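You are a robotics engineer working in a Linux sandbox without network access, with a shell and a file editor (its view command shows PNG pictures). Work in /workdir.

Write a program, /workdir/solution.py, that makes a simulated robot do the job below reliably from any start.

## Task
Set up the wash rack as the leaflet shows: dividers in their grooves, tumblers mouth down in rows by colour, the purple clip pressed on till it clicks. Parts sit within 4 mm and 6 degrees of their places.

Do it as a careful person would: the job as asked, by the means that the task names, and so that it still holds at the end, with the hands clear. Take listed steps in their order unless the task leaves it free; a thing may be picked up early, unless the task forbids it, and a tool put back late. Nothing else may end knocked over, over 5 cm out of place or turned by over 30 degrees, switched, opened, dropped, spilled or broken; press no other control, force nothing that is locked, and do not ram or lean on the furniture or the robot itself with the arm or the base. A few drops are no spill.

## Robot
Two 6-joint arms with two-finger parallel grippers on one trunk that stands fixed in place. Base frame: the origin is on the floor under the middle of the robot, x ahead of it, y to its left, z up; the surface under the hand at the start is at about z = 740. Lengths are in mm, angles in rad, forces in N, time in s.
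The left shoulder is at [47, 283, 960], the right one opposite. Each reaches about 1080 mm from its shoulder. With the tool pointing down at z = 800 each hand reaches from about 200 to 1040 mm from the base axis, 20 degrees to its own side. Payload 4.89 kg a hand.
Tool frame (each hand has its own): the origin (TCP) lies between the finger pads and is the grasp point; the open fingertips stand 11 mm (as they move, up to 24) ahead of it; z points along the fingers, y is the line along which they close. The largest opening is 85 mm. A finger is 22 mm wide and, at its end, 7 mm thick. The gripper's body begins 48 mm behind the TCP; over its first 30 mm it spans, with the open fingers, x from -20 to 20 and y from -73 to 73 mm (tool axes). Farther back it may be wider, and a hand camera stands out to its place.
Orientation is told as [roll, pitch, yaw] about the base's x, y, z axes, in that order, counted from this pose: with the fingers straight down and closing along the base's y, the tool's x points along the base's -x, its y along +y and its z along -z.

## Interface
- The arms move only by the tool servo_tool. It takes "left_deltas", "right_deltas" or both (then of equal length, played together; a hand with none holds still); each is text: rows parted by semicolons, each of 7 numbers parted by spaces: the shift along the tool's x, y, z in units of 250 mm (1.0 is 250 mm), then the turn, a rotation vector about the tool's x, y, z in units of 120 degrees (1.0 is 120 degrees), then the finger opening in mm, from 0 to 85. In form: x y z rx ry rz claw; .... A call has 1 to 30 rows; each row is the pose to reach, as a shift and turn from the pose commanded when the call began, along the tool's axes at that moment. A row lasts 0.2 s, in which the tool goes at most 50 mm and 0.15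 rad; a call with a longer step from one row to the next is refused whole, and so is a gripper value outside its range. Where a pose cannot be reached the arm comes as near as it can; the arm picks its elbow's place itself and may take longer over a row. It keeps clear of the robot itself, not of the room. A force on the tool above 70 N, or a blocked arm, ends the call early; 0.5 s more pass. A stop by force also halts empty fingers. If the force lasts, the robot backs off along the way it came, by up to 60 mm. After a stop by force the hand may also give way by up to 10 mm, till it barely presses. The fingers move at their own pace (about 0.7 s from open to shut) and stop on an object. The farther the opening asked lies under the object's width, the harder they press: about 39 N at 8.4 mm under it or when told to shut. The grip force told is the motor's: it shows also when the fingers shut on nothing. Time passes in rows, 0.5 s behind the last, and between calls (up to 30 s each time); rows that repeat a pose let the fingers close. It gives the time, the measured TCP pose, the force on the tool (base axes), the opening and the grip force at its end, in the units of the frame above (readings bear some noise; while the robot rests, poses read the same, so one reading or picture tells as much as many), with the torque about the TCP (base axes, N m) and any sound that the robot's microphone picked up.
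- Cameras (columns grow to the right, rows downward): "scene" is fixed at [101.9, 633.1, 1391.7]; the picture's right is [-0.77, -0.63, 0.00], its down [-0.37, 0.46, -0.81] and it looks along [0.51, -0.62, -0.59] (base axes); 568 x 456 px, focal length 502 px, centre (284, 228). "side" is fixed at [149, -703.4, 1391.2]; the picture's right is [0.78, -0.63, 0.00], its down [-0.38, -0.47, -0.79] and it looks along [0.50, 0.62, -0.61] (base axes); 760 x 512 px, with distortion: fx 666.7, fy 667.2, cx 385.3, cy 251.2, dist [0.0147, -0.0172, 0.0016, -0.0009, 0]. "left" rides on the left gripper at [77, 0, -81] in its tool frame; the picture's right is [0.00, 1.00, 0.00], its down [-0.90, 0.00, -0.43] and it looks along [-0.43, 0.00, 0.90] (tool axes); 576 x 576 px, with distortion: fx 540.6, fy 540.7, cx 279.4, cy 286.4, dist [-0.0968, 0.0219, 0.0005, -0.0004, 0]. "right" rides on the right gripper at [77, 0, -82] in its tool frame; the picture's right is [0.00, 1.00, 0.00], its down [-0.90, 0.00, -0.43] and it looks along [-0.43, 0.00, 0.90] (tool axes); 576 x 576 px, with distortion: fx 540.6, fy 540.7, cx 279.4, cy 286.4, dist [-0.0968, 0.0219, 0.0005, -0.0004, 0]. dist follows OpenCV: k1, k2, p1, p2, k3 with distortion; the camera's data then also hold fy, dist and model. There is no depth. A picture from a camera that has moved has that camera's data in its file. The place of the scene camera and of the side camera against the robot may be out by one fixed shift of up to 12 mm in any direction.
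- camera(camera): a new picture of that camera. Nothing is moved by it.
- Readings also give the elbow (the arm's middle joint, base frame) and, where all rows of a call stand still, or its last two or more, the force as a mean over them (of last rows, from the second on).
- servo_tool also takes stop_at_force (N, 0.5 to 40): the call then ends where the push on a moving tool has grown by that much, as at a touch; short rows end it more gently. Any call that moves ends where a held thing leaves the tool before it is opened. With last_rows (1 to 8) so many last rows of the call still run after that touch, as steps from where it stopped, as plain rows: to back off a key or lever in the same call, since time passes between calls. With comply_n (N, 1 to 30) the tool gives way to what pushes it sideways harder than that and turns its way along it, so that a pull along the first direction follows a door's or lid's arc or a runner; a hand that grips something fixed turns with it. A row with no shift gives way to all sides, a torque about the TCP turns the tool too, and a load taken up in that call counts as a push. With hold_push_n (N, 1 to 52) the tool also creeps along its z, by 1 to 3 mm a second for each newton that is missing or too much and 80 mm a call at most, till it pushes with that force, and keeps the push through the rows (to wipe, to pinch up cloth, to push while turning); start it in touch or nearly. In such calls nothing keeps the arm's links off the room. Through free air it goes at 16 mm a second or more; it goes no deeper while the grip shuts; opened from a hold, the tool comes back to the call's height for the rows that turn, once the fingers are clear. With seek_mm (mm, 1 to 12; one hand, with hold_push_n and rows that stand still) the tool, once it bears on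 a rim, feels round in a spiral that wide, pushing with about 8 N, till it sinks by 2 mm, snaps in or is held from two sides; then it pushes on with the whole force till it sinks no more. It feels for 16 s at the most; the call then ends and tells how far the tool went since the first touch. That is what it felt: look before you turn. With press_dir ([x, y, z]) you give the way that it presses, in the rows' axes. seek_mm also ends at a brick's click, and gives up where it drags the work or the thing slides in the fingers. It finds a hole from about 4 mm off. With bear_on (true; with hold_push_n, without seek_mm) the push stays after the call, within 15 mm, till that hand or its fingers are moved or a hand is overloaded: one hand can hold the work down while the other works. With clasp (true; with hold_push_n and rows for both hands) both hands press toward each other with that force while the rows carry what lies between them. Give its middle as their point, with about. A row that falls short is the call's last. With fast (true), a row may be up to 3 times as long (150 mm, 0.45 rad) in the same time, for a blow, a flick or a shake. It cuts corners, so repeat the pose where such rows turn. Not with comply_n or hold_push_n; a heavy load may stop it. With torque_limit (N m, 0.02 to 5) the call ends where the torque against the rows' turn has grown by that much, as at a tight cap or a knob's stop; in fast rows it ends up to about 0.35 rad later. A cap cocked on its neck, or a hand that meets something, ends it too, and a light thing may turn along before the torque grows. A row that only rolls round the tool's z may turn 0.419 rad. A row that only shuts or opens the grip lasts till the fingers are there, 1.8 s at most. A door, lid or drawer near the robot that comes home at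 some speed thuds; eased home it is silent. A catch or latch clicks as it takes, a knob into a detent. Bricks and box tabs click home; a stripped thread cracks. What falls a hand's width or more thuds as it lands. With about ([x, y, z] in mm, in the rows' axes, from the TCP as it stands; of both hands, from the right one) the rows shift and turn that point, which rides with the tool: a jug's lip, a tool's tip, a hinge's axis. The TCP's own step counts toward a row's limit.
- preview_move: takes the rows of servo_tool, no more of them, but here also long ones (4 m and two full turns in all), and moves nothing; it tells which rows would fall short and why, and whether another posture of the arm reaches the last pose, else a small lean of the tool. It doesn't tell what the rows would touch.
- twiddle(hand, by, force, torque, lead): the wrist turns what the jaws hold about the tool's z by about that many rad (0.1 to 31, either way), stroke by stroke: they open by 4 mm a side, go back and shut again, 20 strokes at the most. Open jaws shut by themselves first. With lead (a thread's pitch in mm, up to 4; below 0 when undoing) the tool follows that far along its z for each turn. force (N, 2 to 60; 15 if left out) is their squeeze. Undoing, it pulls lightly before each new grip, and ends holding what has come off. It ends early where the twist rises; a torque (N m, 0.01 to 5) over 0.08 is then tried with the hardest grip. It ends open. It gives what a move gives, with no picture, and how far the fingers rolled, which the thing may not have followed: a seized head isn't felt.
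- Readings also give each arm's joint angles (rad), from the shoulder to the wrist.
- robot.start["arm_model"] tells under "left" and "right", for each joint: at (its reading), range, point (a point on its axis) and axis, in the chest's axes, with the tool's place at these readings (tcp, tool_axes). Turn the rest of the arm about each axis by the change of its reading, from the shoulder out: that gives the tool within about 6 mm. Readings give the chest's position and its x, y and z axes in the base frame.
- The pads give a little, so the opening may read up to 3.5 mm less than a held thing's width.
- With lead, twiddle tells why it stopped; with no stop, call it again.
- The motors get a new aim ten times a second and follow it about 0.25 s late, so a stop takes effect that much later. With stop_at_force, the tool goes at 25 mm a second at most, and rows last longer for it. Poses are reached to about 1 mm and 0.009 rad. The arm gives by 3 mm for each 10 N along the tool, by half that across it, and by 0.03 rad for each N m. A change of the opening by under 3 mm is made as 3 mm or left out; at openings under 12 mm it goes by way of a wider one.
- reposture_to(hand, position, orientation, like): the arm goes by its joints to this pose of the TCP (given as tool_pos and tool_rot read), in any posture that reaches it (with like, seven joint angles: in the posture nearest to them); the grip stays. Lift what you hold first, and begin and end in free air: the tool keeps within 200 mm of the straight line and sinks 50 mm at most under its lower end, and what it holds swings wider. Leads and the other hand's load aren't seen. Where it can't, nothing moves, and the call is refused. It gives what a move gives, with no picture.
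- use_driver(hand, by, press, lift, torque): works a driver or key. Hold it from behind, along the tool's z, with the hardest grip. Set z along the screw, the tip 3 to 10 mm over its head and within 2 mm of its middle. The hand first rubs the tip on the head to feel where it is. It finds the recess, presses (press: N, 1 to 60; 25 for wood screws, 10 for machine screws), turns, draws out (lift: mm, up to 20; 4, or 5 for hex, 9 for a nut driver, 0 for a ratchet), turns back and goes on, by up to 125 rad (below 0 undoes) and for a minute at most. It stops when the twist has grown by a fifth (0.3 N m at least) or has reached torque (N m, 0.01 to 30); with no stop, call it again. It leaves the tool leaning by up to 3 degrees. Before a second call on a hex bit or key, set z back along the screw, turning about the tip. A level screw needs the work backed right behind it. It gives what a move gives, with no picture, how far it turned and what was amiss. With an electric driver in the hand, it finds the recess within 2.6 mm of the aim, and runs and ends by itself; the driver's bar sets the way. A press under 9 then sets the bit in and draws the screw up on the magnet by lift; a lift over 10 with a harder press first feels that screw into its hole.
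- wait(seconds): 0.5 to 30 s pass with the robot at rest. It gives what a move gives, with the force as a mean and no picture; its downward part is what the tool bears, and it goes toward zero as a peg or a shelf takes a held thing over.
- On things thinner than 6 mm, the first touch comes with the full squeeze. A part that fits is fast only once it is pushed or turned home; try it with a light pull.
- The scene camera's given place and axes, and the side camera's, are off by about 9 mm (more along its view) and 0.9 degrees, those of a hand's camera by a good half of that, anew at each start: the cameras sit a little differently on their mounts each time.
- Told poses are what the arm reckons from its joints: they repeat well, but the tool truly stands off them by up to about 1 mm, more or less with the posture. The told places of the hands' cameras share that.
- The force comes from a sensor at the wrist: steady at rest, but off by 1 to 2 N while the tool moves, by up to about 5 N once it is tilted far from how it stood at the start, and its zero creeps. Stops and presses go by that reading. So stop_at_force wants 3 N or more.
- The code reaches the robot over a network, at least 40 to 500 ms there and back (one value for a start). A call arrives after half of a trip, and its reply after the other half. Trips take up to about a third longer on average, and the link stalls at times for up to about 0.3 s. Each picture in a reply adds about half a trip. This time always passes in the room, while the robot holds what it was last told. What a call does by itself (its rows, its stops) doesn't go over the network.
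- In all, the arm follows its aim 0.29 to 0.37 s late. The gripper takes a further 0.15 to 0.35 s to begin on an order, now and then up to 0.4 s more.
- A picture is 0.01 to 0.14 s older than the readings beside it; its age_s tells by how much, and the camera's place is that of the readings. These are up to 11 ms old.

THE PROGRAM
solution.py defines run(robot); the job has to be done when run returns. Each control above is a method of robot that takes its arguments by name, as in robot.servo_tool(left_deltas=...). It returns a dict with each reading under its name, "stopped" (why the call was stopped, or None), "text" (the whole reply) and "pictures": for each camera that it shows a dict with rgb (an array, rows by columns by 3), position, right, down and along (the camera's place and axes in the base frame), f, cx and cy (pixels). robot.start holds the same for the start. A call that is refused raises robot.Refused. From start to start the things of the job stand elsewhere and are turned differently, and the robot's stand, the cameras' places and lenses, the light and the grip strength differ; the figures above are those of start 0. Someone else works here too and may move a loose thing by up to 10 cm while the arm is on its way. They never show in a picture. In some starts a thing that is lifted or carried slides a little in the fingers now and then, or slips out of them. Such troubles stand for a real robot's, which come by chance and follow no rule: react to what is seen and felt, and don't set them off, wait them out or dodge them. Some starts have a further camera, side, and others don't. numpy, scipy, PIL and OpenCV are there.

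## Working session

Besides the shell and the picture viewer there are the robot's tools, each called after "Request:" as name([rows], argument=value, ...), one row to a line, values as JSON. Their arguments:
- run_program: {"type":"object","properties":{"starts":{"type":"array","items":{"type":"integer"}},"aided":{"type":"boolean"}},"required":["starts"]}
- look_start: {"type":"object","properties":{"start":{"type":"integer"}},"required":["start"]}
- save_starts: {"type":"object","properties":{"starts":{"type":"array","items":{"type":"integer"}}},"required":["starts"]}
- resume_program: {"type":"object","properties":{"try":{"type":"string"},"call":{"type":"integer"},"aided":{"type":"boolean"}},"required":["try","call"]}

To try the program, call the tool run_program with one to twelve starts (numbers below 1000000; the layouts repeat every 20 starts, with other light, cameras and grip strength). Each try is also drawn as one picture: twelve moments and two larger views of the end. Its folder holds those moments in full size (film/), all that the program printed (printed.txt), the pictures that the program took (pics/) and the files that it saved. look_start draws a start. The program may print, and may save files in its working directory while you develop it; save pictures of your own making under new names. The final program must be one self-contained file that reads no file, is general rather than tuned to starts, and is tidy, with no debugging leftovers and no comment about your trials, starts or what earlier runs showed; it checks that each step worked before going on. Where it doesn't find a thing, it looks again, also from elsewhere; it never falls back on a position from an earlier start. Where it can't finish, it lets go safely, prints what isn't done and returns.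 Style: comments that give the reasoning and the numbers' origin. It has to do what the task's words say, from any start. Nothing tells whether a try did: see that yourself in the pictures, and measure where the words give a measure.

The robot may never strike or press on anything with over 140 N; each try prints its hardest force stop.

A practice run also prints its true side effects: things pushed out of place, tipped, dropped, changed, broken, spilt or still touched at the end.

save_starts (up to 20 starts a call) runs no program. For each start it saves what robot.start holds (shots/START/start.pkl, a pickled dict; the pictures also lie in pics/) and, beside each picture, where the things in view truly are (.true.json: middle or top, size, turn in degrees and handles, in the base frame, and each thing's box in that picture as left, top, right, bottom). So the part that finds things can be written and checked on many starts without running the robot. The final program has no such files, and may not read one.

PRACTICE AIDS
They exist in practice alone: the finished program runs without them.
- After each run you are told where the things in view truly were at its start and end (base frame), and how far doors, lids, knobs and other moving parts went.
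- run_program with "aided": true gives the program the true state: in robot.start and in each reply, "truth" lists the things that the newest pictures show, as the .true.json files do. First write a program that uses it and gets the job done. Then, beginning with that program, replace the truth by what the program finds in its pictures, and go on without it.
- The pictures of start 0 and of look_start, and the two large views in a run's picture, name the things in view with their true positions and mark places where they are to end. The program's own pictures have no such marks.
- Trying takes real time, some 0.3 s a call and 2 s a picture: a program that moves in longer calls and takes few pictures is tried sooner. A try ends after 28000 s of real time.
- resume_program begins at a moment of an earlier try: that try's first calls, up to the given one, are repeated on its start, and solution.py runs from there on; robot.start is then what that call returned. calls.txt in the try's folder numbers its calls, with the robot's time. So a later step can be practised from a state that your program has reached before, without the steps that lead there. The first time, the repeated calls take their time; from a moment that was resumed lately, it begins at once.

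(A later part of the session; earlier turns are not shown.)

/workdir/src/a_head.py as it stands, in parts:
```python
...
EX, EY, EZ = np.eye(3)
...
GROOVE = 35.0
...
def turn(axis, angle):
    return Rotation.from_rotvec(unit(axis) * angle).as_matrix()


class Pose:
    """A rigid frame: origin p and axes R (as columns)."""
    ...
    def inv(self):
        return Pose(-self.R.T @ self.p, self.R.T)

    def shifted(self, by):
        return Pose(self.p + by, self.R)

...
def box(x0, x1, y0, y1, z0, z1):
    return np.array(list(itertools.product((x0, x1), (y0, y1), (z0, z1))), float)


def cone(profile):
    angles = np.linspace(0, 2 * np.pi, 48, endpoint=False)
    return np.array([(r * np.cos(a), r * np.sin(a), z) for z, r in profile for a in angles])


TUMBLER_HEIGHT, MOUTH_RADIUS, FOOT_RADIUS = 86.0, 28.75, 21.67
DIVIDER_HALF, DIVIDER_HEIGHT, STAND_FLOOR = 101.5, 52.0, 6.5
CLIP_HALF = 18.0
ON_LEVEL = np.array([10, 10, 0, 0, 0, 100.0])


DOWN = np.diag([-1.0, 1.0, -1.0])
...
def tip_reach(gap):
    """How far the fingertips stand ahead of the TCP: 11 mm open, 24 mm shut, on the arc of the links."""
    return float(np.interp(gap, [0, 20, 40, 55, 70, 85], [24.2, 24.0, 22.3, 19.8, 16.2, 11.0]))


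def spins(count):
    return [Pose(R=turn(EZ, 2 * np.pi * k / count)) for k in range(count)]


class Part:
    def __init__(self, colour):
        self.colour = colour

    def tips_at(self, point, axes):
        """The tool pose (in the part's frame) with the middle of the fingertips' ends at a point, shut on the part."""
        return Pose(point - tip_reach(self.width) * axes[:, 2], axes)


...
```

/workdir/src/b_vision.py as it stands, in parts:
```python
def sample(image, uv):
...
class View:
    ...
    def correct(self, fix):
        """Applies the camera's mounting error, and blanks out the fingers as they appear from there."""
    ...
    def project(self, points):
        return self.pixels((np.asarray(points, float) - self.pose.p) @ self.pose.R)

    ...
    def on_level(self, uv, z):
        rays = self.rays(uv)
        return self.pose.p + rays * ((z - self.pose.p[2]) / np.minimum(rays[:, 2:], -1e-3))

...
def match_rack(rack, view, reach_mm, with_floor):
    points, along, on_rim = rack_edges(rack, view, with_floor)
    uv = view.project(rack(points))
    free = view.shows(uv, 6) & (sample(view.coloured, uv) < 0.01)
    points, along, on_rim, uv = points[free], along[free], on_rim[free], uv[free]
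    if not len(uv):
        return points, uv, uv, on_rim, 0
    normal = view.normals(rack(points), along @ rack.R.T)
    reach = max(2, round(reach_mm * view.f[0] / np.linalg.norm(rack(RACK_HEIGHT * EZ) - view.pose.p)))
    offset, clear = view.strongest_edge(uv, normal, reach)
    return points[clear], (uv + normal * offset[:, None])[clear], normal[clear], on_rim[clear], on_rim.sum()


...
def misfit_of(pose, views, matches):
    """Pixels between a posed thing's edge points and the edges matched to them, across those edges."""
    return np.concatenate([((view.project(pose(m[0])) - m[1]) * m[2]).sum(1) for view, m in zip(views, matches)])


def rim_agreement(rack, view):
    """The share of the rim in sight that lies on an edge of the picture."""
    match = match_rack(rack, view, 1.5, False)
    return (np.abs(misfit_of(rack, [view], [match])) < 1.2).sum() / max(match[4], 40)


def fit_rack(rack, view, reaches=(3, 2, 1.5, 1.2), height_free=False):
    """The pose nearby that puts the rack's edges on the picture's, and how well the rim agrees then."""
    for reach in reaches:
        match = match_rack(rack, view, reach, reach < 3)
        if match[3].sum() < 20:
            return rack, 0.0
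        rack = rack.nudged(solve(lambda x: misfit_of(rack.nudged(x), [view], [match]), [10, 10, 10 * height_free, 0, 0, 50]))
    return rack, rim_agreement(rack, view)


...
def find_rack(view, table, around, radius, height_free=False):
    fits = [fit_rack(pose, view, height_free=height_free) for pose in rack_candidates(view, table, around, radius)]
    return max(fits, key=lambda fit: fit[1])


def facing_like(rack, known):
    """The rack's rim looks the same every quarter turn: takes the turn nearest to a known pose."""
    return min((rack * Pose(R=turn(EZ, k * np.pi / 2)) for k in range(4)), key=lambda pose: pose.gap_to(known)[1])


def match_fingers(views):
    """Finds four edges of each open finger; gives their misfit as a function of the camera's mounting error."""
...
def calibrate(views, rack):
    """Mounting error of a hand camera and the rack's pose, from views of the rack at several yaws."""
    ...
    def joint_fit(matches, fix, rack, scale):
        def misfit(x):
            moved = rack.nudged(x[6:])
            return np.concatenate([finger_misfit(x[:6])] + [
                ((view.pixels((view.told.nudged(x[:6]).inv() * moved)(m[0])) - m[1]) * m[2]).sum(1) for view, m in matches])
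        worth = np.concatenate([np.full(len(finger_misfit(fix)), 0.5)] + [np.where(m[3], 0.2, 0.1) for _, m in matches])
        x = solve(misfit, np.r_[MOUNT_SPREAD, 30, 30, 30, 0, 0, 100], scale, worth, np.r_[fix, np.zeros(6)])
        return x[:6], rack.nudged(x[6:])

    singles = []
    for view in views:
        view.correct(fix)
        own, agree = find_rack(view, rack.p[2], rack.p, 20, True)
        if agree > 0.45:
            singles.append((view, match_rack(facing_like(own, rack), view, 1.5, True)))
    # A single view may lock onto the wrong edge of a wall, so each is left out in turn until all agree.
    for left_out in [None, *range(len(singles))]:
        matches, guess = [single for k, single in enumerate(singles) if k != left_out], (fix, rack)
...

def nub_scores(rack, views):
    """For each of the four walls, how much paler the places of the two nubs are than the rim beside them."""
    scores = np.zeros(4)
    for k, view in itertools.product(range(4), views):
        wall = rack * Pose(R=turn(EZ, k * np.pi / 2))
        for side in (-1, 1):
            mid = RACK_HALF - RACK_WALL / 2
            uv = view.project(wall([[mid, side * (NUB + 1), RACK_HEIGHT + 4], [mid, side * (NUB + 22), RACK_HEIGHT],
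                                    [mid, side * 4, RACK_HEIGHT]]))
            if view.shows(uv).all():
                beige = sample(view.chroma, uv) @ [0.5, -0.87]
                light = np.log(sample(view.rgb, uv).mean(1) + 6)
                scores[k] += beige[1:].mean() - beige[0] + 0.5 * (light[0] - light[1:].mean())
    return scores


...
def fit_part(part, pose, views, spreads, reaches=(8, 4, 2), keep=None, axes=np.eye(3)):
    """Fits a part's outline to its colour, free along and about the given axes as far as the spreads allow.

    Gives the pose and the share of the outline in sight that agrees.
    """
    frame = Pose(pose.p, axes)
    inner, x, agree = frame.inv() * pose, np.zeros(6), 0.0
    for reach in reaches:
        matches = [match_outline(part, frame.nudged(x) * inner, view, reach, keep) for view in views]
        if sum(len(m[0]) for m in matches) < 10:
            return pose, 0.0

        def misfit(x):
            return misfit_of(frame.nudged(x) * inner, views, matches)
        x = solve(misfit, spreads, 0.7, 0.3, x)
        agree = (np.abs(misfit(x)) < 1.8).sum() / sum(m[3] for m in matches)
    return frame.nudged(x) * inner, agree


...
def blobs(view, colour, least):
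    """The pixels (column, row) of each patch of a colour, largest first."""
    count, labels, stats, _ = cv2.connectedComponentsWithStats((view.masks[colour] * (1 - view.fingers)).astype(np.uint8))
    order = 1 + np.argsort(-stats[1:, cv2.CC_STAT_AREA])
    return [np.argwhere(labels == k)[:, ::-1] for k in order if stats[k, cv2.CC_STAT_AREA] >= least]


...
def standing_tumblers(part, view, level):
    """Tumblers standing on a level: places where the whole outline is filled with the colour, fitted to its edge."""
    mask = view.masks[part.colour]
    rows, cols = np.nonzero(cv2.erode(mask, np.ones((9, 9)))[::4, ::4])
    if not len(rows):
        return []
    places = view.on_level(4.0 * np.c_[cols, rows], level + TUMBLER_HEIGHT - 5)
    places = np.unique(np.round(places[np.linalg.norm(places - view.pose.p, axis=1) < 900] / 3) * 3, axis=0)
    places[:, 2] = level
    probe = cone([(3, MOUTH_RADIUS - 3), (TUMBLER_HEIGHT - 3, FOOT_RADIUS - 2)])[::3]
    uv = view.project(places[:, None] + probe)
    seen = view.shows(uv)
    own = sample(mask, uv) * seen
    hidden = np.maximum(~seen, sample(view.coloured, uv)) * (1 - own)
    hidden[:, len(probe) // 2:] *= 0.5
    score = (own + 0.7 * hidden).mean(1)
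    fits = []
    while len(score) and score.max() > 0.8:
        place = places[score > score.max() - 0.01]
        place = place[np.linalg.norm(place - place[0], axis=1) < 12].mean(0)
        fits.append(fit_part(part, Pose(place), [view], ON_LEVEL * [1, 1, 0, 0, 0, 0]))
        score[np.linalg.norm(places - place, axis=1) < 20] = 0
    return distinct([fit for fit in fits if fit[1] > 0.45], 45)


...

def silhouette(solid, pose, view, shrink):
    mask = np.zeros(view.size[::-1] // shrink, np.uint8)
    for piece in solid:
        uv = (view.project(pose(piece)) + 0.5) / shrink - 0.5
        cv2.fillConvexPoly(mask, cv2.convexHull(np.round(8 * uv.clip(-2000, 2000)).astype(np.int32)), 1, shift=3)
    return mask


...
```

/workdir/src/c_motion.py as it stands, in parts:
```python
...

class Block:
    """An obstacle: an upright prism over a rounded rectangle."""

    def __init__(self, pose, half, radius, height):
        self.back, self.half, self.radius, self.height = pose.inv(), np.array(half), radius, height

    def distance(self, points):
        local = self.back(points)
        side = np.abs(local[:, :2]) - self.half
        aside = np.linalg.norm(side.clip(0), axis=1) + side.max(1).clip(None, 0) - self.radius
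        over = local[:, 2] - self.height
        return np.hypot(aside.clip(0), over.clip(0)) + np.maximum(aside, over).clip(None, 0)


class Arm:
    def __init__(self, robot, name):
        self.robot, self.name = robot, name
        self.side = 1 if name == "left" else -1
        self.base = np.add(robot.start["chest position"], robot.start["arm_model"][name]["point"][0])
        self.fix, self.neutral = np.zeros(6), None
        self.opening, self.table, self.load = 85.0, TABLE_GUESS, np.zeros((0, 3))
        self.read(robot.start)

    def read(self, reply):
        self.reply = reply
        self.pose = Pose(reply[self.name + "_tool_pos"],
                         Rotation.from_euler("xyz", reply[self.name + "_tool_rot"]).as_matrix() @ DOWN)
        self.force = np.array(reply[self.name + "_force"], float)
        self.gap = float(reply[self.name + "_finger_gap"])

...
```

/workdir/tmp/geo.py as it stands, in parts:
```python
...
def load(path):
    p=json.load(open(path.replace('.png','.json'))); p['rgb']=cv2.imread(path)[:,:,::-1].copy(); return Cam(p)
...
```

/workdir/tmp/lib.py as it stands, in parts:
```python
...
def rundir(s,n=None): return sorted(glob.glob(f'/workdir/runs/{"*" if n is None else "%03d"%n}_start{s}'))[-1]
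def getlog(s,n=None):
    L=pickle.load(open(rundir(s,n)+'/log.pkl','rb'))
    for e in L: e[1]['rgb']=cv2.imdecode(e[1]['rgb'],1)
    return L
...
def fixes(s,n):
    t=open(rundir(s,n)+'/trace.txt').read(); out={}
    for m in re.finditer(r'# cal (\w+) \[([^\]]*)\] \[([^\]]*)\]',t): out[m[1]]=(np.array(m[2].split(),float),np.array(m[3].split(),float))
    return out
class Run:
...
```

View /workdir/tmp/a.png

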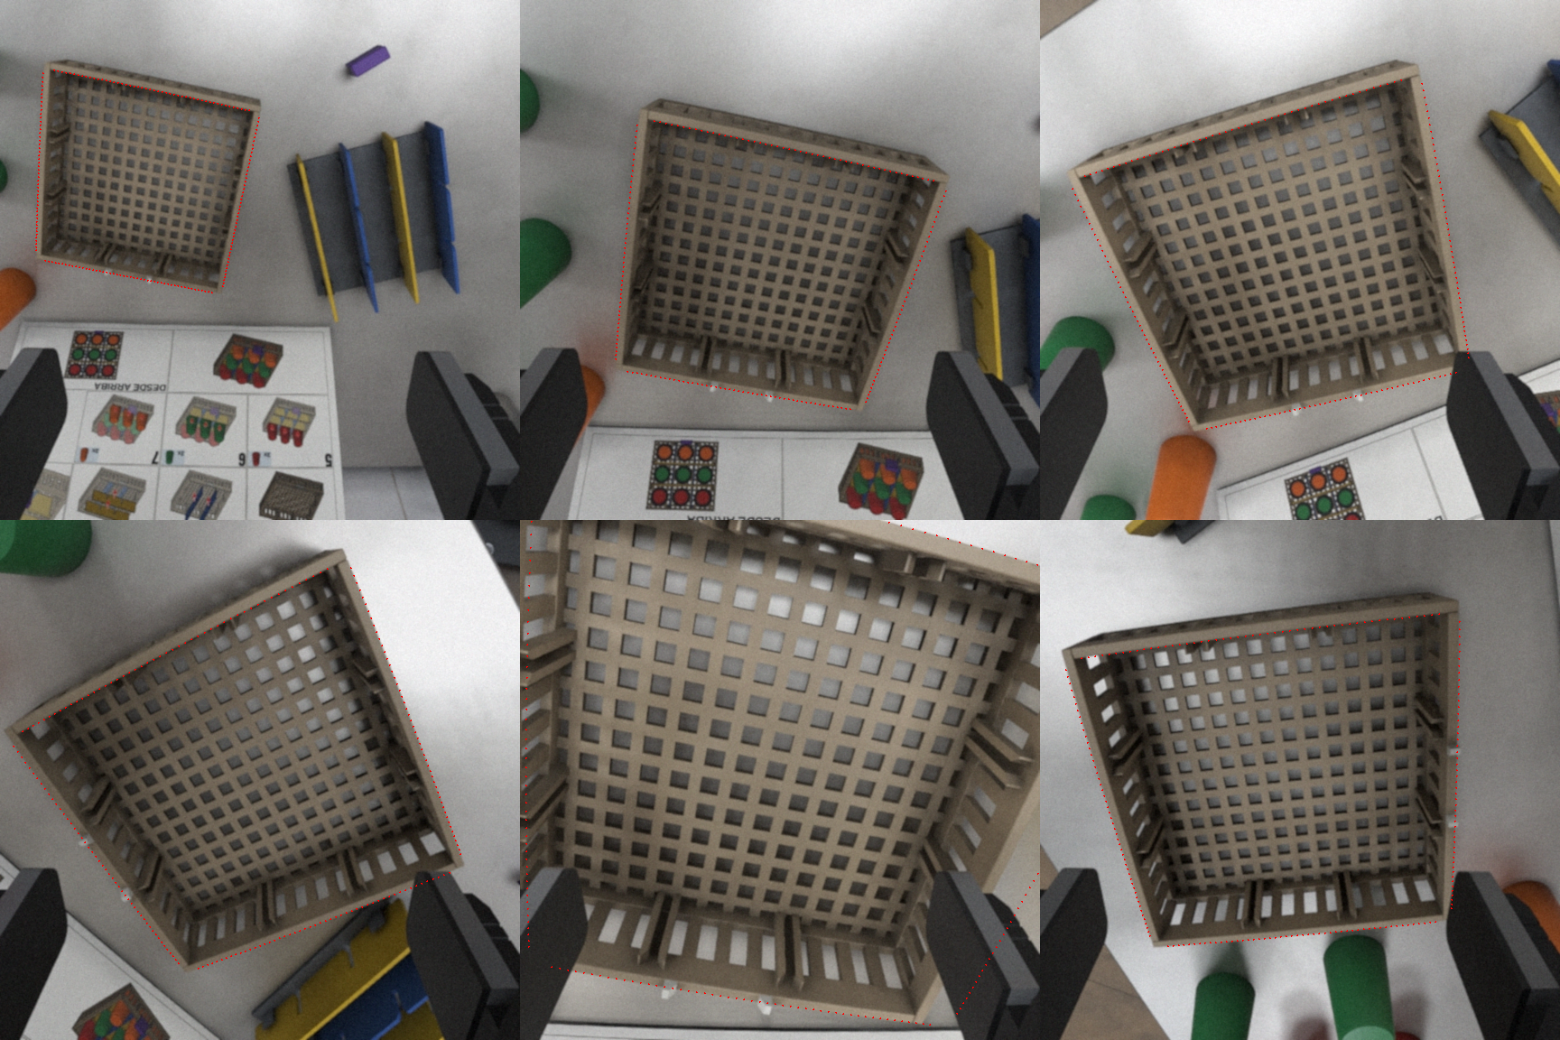

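```bash
cd /workdir; python - <<'E'
s=open('src/b_vision.py').read()
s=s.replace("        return points, uv, uv, on_rim, 0\n","        return points, uv, uv, on_rim, on_rim\n")
s=s.replace("normal[clear], on_rim[clear], on_rim.sum()","normal[clear], on_rim[clear], on_rim")
i=s.index('def rim_agreement'); j=s.index('def fit_rack')
s=s[:i]+'''def rack_agreement(rack, view):
    """The share of the rim and of the floor's grid in sight that lies on edges of the picture, whichever is less."""
    match = match_rack(rack, view, 1.5, True)
    good = np.abs(misfit_of(rack, [view], [match])) < 1.2
    rim = good[match[3]].sum() / max(match[4].sum(), 40)
    floor = (good[~match[3]].sum() + 30) / ((~match[4]).sum() + 30)
    return min(rim, 1.2 * floor)


'''+s[j:]
s=s.replace("rim_agreement(","rack_agreement(")
i=s.index('    singles = []'); j=s.index('def nub_scores')
s=s[:i]+'''    # The first view is a close one, which shows too little of the rim to find the rack by itself.
    matches = []
    for view in views[1:]:
        view.correct(fix)
        own, agree = find_rack(view, rack.p[2], rack.p, 20, True)
        if agree > 0.5:
            matches.append((view, match_rack(facing_like(own, rack), view, 1.5, True)))
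    if len(matches) < 3:
        return None
    for scale in (1.5, 0.6, 0.4, 0.4):
        fix, rack = joint_fit(matches, fix, rack, scale)
        for view in views:
            view.correct(fix)
        matches = [(view, match_rack(rack, view, 1.5, True)) for view in views]
    return (fix, rack) if all(rack_agreement(rack, view) > 0.55 for view in views) else None


'''+s[j:]
open('src/b_vision.py','w').write(s)
E
cd tmp; cat > t13.py <<'E'
from lib import *
for s,n in [(s,9) for s in [0,2,3,5,6,9,10,13,15,16]]+[(s,11) for s in (1,2,3,4)]:
    L=getlog(s,n); v=View(L[1 if n==9 else 2][1],gap=85); v.correct(match_fingers([v])[0]); r0,q=find_rack(v,738,(700,20),200,True); print(s,round(q,2),end=' ')
    for h,ids in ((('left',(5,2,3,7)),('right',(13,10,11,15))) if n==9 else (('left',(5,3,4,6)),('right',(9,7,8,10)))):
        vs=[View(L[i][1],View(L[0 if h=='left' or n==11 else 18][1]).neutral if 0 else None,gap=85) for i in ids]
        nt=View(L[{(9,'left'):0,(9,'right'):18,(11,'left'):1,(11,'right'):0}[n,h]][1]).neutral
        vs=[View(L[i][1],nt,gap=85) for i in ids]
        c=calibrate(vs,r0)
        if c is None: print('   fail',end=''); continue
        f,r=c; print('|',r.p.round(1),np.array([rack_agreement(r,v) for v in vs]),np.sort(nub_scores(r,vs))[-2:].round(1),end=' ')
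    print()
E
python t13.py
```

```text
0 0.92 | [628.3  19.6 739.9] [0.75 0.95 0.9  0.97] [0.6 2.1] | [629.3  19.3 739.1] [1.   0.97 0.98 0.93] [0.4 2. ] 
2 0.74 | [654.3 -54.6 738.8] [0.68 0.83 0.9  0.98] [0.2 2.2] | [653.6 -55.2 739.5] [0.57 0.98 0.96 0.97] [0.2 2. ] 
3 0.99 | [758.6  48.1 738.9] [0.79 0.93 0.98 0.89] [0.3 2.4]    fail
5 0.92 | [655.8 100.2 739.4] [0.7  0.92 0.92 0.87] [0.5 1.7]    fail
6 0.92 | [836.8  70.1 738.6] [0.72 0.89 0.9  0.92] [0.7 2. ]    fail
9 0.96 | [735.4 -80.8 739.4] [1.   0.92 0.96 0.95] [0.7 2. ] | [735.6 -79.6 738.1] [0.8  0.88 0.98 0.96] [0.2 1.8] 
10 0.9 | [790.6  25.1 738.9] [0.62 0.95 0.98 0.97] [0.2 2.3] | [791.   25.7 739.1] [0.57 0.92 0.84 0.97] [0.5 2.1] 
13 0.97 | [701.2 -80.  739.7] [0.81 0.94 0.96 0.95] [0.7 2.3] | [704.1 -79.1 740.6] [0.84 0.9  0.79 0.81] [0.4 1.9] 
15 0.85 | [646.4 -87.5 738.5] [0.86 0.91 0.95 0.98] [0.7 2.2] | [646.2 -85.5 739.2] [1.   0.87 0.96 0.93] [0.3 1.8] 
16 0.81 | [691.3 151.5 739. ] [0.72 0.77 0.87 0.93] [0.3 1.9] | [692.7 152.1 739.1] [0.68 0.95 0.87 0.95] [0.2 2. ] 
1 0.93 | [711.2  12.4 739.1] [0.85 0.94 0.85 0.96] [0.5 2.4] | [712.3  11.2 738.4] [0.83 0.92 0.98 0.82] [0.4 2.3] 
2 0.7 | [654.3 -54.6 739. ] [0.85 0.86 0.89 0.98] [0.2 2.5] | [653.7 -55.3 740. ] [0.96 0.88 0.93 0.95] [0.3 2.1] 
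3 0.99 | [758.4  48.2 738.7] [0.95 0.92 0.97 0.95] [0.4 2.4] | [760.7  49.2 739. ] [0.93 0.97 0.97 0.95] [0.3 2.3] 
4 0.98 | [749.6  46.3 739.7] [0.9  0.96 0.85 0.99] [0.5 2. ] | [749.7  47.2 738.8] [0.99 0.96 0.99 0.91] [0.5 2.2] 
```

```bash
cd /workdir; cp -r src tmp/src_v1; python - <<'E'
a=open('src/a_head.py').read()
i=a.index('class Part:')
a=a[:i]+'''class Grasp:
    """A tool pose in a part's frame, given by where the middle of the fingertips' ends comes when they are shut."""

    def __init__(self, tips, axes, width, play, cost=0.0):
        self.pose = Pose(tips - tip_reach(width) * axes[:, 2], axes)
        self.width, self.opening, self.cost = width, width + play, cost


def leaning_grasp(lowest, yaw, lean, width, play, cost=0.0):
    """A grasp from above whose pads lie across the part's z axis and reach down to the height lowest."""
    axes = hand_axes(yaw, lean)
    pad = (lowest + 11 * (np.cos(lean) + abs(np.sin(lean)))) * EZ
    return Grasp(pad + 11 * axes[:, 2], axes, width, play, cost)


class Part:
    """A loose part. pose is where it was last seen; home is its place in the rack's frame once it sits there."""

    def __init__(self, colour, pose=None):
        self.colour, self.pose, self.home = colour, pose, None
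        self.points = np.vstack(self.solid)
        self.middle = (self.points.min(0) + self.points.max(0)) / 2

    def turned(self, pose, rotation):
        """The pose turned about the part's middle and its own axes."""
        return pose * Pose(self.middle, rotation) * Pose(-self.middle)

    def resting(self, spot, axes):
        """The pose with these axes in which the part's middle is over a spot and its lowest point level with it."""
        lowest = ((self.points - self.middle) @ axes[2]).min()
        return Pose(spot - lowest * EZ, axes) * Pose(-self.middle)


class Tumbler(Part):
    """Origin in the middle of the mouth, z towards the foot."""
    solid = [cone([(0, MOUTH_RADIUS), (76, 22.65), (TUMBLER_HEIGHT, FOOT_RADIUS)])]
    probe = cone([(2, MOUTH_RADIUS - 1), (TUMBLER_HEIGHT - 2, FOOT_RADIUS - 1)])[::3]
    name, spacing, view_distance, least_area = "tumbler", 2.5, 300, 900
    symmetry, lookalikes = spins(24), [np.eye(3), turn(EX, np.pi)]
    lying = turn(EY, -np.pi / 2 - np.arctan(6.1 / 76))

    def block(self, pose):
        return Block(pose, (0, 0), 24, TUMBLER_HEIGHT)

    def grasps(self, pose):
        up = pose.R[2]
        if up[2] > 0.97:
            return [leaning_grasp(TUMBLER_HEIGHT - 26, yaw, lean, 47, 25)
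                    for lean in np.radians([0, -10, 10, -20, 20, -28, 28, -36]) for yaw in np.radians(np.arange(0, 360, 15))]
        level = np.arctan2(up[1], up[0]) + np.array([0, np.pi])
        return [leaning_grasp(lowest, yaw, lean, width, 20, cost)
                for lean in np.radians(np.arange(-150, 151, 7.5)) for yaw in level
                for lowest, width, cost in ((TUMBLER_HEIGHT - 26, 47, 0.3), (40, 50, 0), (20, 53, 1))]


class Divider(Part):
    """Origin in the middle of the lower edge, x along it, z up; blue ones are notched above, yellow ones below."""
    probe = np.array([(x, 0, z) for x in np.linspace(-100, 100, 12) for z in (1.5, 26, 50.5)])
    name, spacing, view_distance, least_area = "divider", 1.5, 370, 500
    symmetry, lookalikes = spins(2), [np.eye(3), turn(EX, np.pi)]

    def __init__(self, colour, pose=None):
        end, inner, outer = DIVIDER_HALF, GROOVE - 2.75, GROOVE + 2.75
        tab = [(outer, 20), (outer, 47.5), (outer + 3, 52), (end - 2, 52), (end, 50), (end, 20)]
        halves = [[(end - 2, 0), (end, 2), (end, 26)], [(inner, 20), (inner, 47.5), (inner - 3, 52)]]
        shapes = [tab, [(-x, z) for x, z in tab], *(half + [(-x, z) for x, z in half] for half in halves)]
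        self.solid = [np.array([(x, y, z if colour == "blue" else DIVIDER_HEIGHT - z) for x, z in shape for y in (-2, 2)])
                      for shape in shapes]
        super().__init__(colour, pose)

    def block(self, pose):
        return Block(pose, (DIVIDER_HALF, 2), 0, DIVIDER_HEIGHT)

    def grasps(self, pose):
        """By the faces over the upper edge, best in the middle and deep."""
        return [Grasp([x, 0, DIVIDER_HEIGHT - depth], hand_axes(yaw), 4, play, abs(x) / 25 + (30 - depth) / 8 + (24 - play) / 8)
                for x in (0, -15, 15, -55, 55, -70, 70, -82, 82) for depth in (30, 20, 13) for play in (24, 13)
                for yaw in (0, np.pi)]


class Clip(Part):
    """Origin at the bottom of the slot, y along the slot, z towards the back."""
    solid = [np.vstack([box(-6, 6, -18.7, 18.7, 0, 17.2), box(-5.2, 5.2, -19.5, 19.5, 0, 17.2),
                        box(-5.2, 5.2, -18.7, 18.7, 0, CLIP_HALF)]),
             *(np.vstack([box(3.25, 6.7, -20, 20, -15.8, 0), box(5.5, 6.7, -20, 20, -CLIP_HALF, 0)]) * [side, 1, 1]
               for side in (-1, 1))]
    probe = np.array(list(itertools.product((-5.5, 5.5), (-18.5, 0, 18.5), (-17, 0, 17))))
    name, spacing, view_distance, least_area = "clip", 1.0, 200, 250
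    symmetry = spins(2)
    lookalikes = [turn(EX, k * np.pi / 2) for k in range(4)]
    lying = turn(EY, -np.pi / 2)

    def block(self, pose):
        return Block(pose.shifted(-CLIP_HALF * EZ), (6.7, 20), 0, 2 * CLIP_HALF)

    def grasps(self, pose):
        up = pose.R[2]
        leans, yaws = np.radians(np.arange(-157.5, 158, 7.5)), (0, np.pi)
        if abs(up[0]) > 0.8:
            grasps = []
            for axes in (hand_axes(yaw, lean) for lean in leans for yaw in yaws):
                edge = axes[:, 0] * np.sign(axes[:, 0] @ up + 1e-6)
                corner = -5 * up + (6 - 8 * edge[2] - 8 * axes[2, 2] * (axes[2, 2] > 0)) * EZ
                grasps.append(Grasp(corner + 11 * edge, axes, 39.5, 20))
            return grasps
        return ([leaning_grasp(-6, yaw + np.pi / 2, lean, 13, 22) for lean in leans for yaw in yaws]
                + [leaning_grasp(2, yaw, lean, 39.5, 20, 2) for lean in leans for yaw in yaws])


'''
a=a.replace("class Grasp:",'''class Block:
    """An obstacle: a prism over a rounded rectangle, open downwards."""

    def __init__(self, pose, half, radius, height):
        self.back, self.half, self.radius, self.height = pose.inv(), np.array(half), radius, height

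    def distance(self, points):
        local = self.back(points)
        side = np.abs(local[:, :2]) - self.half
        aside = np.linalg.norm(side.clip(0), axis=1) + side.max(1).clip(None, 0) - self.radius
        over = local[:, 2] - self.height
        return np.hypot(aside.clip(0), over.clip(0)) + np.maximum(aside, over).clip(None, 0)


class Grasp:''')
open('src/a_head.py','w').write(a)

s=open('src/b_vision.py').read()
s=s.replace("> 0.55 for view in views) else None","> 0.6 for view in views[1:]) else None")
i=s.index('def silhouette')
s=s[:i]+'''def blank_out(view, colour, parts):
    """Takes parts whose poses are known out of a colour's mask, so that only unknown ones are left in it."""
    for part in parts:
        if part.colour == colour:
            known = np.zeros(view.rgb.shape[:2], np.uint8)
            uv = view.project(part.pose(part.points)).clip(-2000, 2000)
            cv2.fillConvexPoly(known, cv2.convexHull(np.round(uv).astype(np.int32)), 1)
            view.masks[colour] *= 1 - cv2.dilate(known, np.ones((7, 7)))


def search_pose(part, views, around):
    """A part's pose in any attitude near a point, from views out of several directions, with its agreement.

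    A swarm of poses is bred towards those whose probe points fall on the part's colour in every view.
    The best is then fitted to the outline, in each of the attitudes that look nearly the same.
    """
    penalties = []
    for view in views:
        away = cv2.distanceTransform((view.masks[part.colour] < 0.5).astype(np.uint8), cv2.DIST_L2, 5)
        away *= np.linalg.norm(around - view.pose.p) / view.f[0]
        hidden = np.pad(np.maximum(view.fingers, view.coloured)[1:-1, 1:-1], 1, constant_values=1) > 0.5
        penalties.append(np.where(hidden, away.clip(0, 3), np.sqrt(3 * away).clip(0, away)))
    random, size = np.random.default_rng(0), np.ptp(part.points, axis=0).max()
    places = around + random.normal(size=(4000, 3)) * (10 + size / 15)
    turns = Rotation.from_quat(random.normal(size=(4000, 4)))
    for width in np.geomspace(1, 0.05, 18):
        points = np.einsum("nij,kj->nki", turns.as_matrix(), part.probe - part.middle) + places[:, None]
        cost = sum(sample(penalty, view.project(points)).mean(1) for penalty, view in zip(penalties, views))
        parents = np.tile(np.argsort(cost)[:40], 25)
        noise = random.normal(size=(len(parents), 6)) * width * (np.arange(len(parents)) >= 40)[:, None]
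        places = places[parents] + noise[:, :3] * (4 + size / 20)
        turns = turns[parents] * Rotation.from_rotvec(noise[:, 3:] * 20 / (20 + np.linalg.norm(np.cross(
            np.eye(3), np.ptp(part.points, axis=0) / 2), axis=1)))
    best = Pose(places[0], turns[0].as_matrix()) * Pose(-part.middle)
    fits = [fit_part(part, part.turned(best, flip), views, FREE, (6, 4, 2.5, 1.5)) for flip in part.lookalikes]
    return sorted(fits, key=lambda fit: -fit[1])


'''
s=s.replace('''    probe = cone([(3, MOUTH_RADIUS - 3), (TUMBLER_HEIGHT - 3, FOOT_RADIUS - 2)])[::3]
''','''    probe = part.probe * [0.93, 0.93, 1]
''')
s=s.replace("    frame = Pose(pose.p, axes)\n","    frame = Pose(pose(part.middle), axes)\n")
open('src/b_vision.py','w').write(s)
a=open('src/a_head.py').read().replace("ON_LEVEL = np.array([10, 10, 0, 0, 0, 100.0])\n","ON_LEVEL = np.array([10, 10, 0, 0, 0, 100.0])\nFREE = np.array([10, 10, 10, 200, 200, 200.0])\n")
open('src/a_head.py','w').write(a)
c=open('src/c_motion.py').read()
i=c.index('class Block'); j=c.index('class Arm')
open('src/c_motion.py','w').write(c[:i]+c[j:])
E
cd tmp; cat > t14.py <<'E'
from lib import *
for s,ids in ((1,(38,39)),(4,(38,39)),(2,(38,39))):
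    R=Run(s,11)
    if s==2: R.f['left']=(np.array([3.3,.5,-.7,5,3,-7.5]),0)
    vs=[R.view(i) for i in ids]; P=Clip('purple')
    c=vs[0].on_level(blobs(vs[0],'purple',100)[0].mean(0),760)[0]
    t=time.time(); f=search_pose(P,vs,c); print(s,[(p.p.round(1),p.R[:,2].round(2),round(float(a),2)) for p,a in f],time.time()-t)
V=pickle.load(open(rundir(0,5)+'/views.pkl','rb')); fx=fixes(0,10)['left'][0]
nt=View(V[19][1]).neutral
vs=[View(V[i][1],nt,fx,85) for i in (15,16,17,18)]
for sub in ((0,1,2),(1,3),(0,1,3),(1,2,3)):
    f=search_pose(P,[vs[k] for k in sub],np.array([540,255,760.])); print([(p.p.round(1),p.R[:,2].round(2),round(float(a),2)) for p,a in f[:3]])
E
python t14.py
```

```text
1 [(array([591. , 229.5, 735.3]), array([ 0.62,  0.09, -0.78]), 0.41), (array([585.2, 229.3, 741.8]), array([-0.54, -0.38,  0.75]), 0.4), (array([582.1, 234. , 749.8]), array([0.72, 0.25, 0.65]), 0.39), (array([583.1, 234.5, 749.5]), array([-0.79,  0.07, -0.61]), 0.39)] 0.17834877967834473
4 [(array([613.2, 386.4, 746.7]), array([-0.97,  0.25, -0.02]), 0.9), (array([613.4, 386.9, 748. ]), array([ 0.97, -0.25,  0.04]), 0.72), (array([613.8, 385.7, 745.9]), array([-0.16, -0.97, -0.2 ]), 0.47), (array([615.2, 386. , 745. ]), array([0.18, 0.98, 0.05]), 0.46)] 0.17422056198120117
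2 [(array([525.2, 185.3, 758.6]), array([-0.01, -0.01,  1.  ]), 0.95), (array([525. , 185.1, 757.3]), array([-0.01, -0.01, -1.  ]), 0.79), (array([526.5, 183.8, 756.5]), array([ 0.55, -0.83,  0.01]), 0.65), (array([525.1, 185.3, 756.9]), array([-0.55,  0.82,  0.14]), 0.56)] 0.17704105377197266
[(array([525.7, 266.6, 747.5]), array([-0.11,  0.99,  0.03]), 0.88), (array([525.6, 266.4, 746.3]), array([ 0.1 , -0.99, -0.03]), 0.64), (array([527.6, 268.1, 746.3]), array([-0.99, -0.13, -0.02]), 0.46)]
[(array([526.3, 262.5, 749.1]), array([ 0.01, -0.08,  1.  ]), 0.52), (array([525.9, 262.6, 747.6]), array([-0.  ,  0.07, -1.  ]), 0.45), (array([524.1, 263. , 746.4]), array([ 0.99,  0.11, -0.08]), 0.37)]
[(array([526.4, 262.1, 741. ]), array([ 0.05, -0.48,  0.88]), 0.43), (array([526.3, 262.4, 740.6]), array([-0.03,  0.43, -0.9 ]), 0.41), (array([528. , 263.5, 739.5]), array([ 1.  ,  0.06, -0.  ]), 0.31)]
[(array([525.7, 266.6, 747.5]), array([-0.11,  0.99,  0.03]), 0.89), (array([525.7, 266.1, 747.3]), array([ 0.11, -0.99,  0.04]), 0.61), (array([527.5, 267.9, 746.5]), array([-0.99, -0.13, -0.01]), 0.49)]
```

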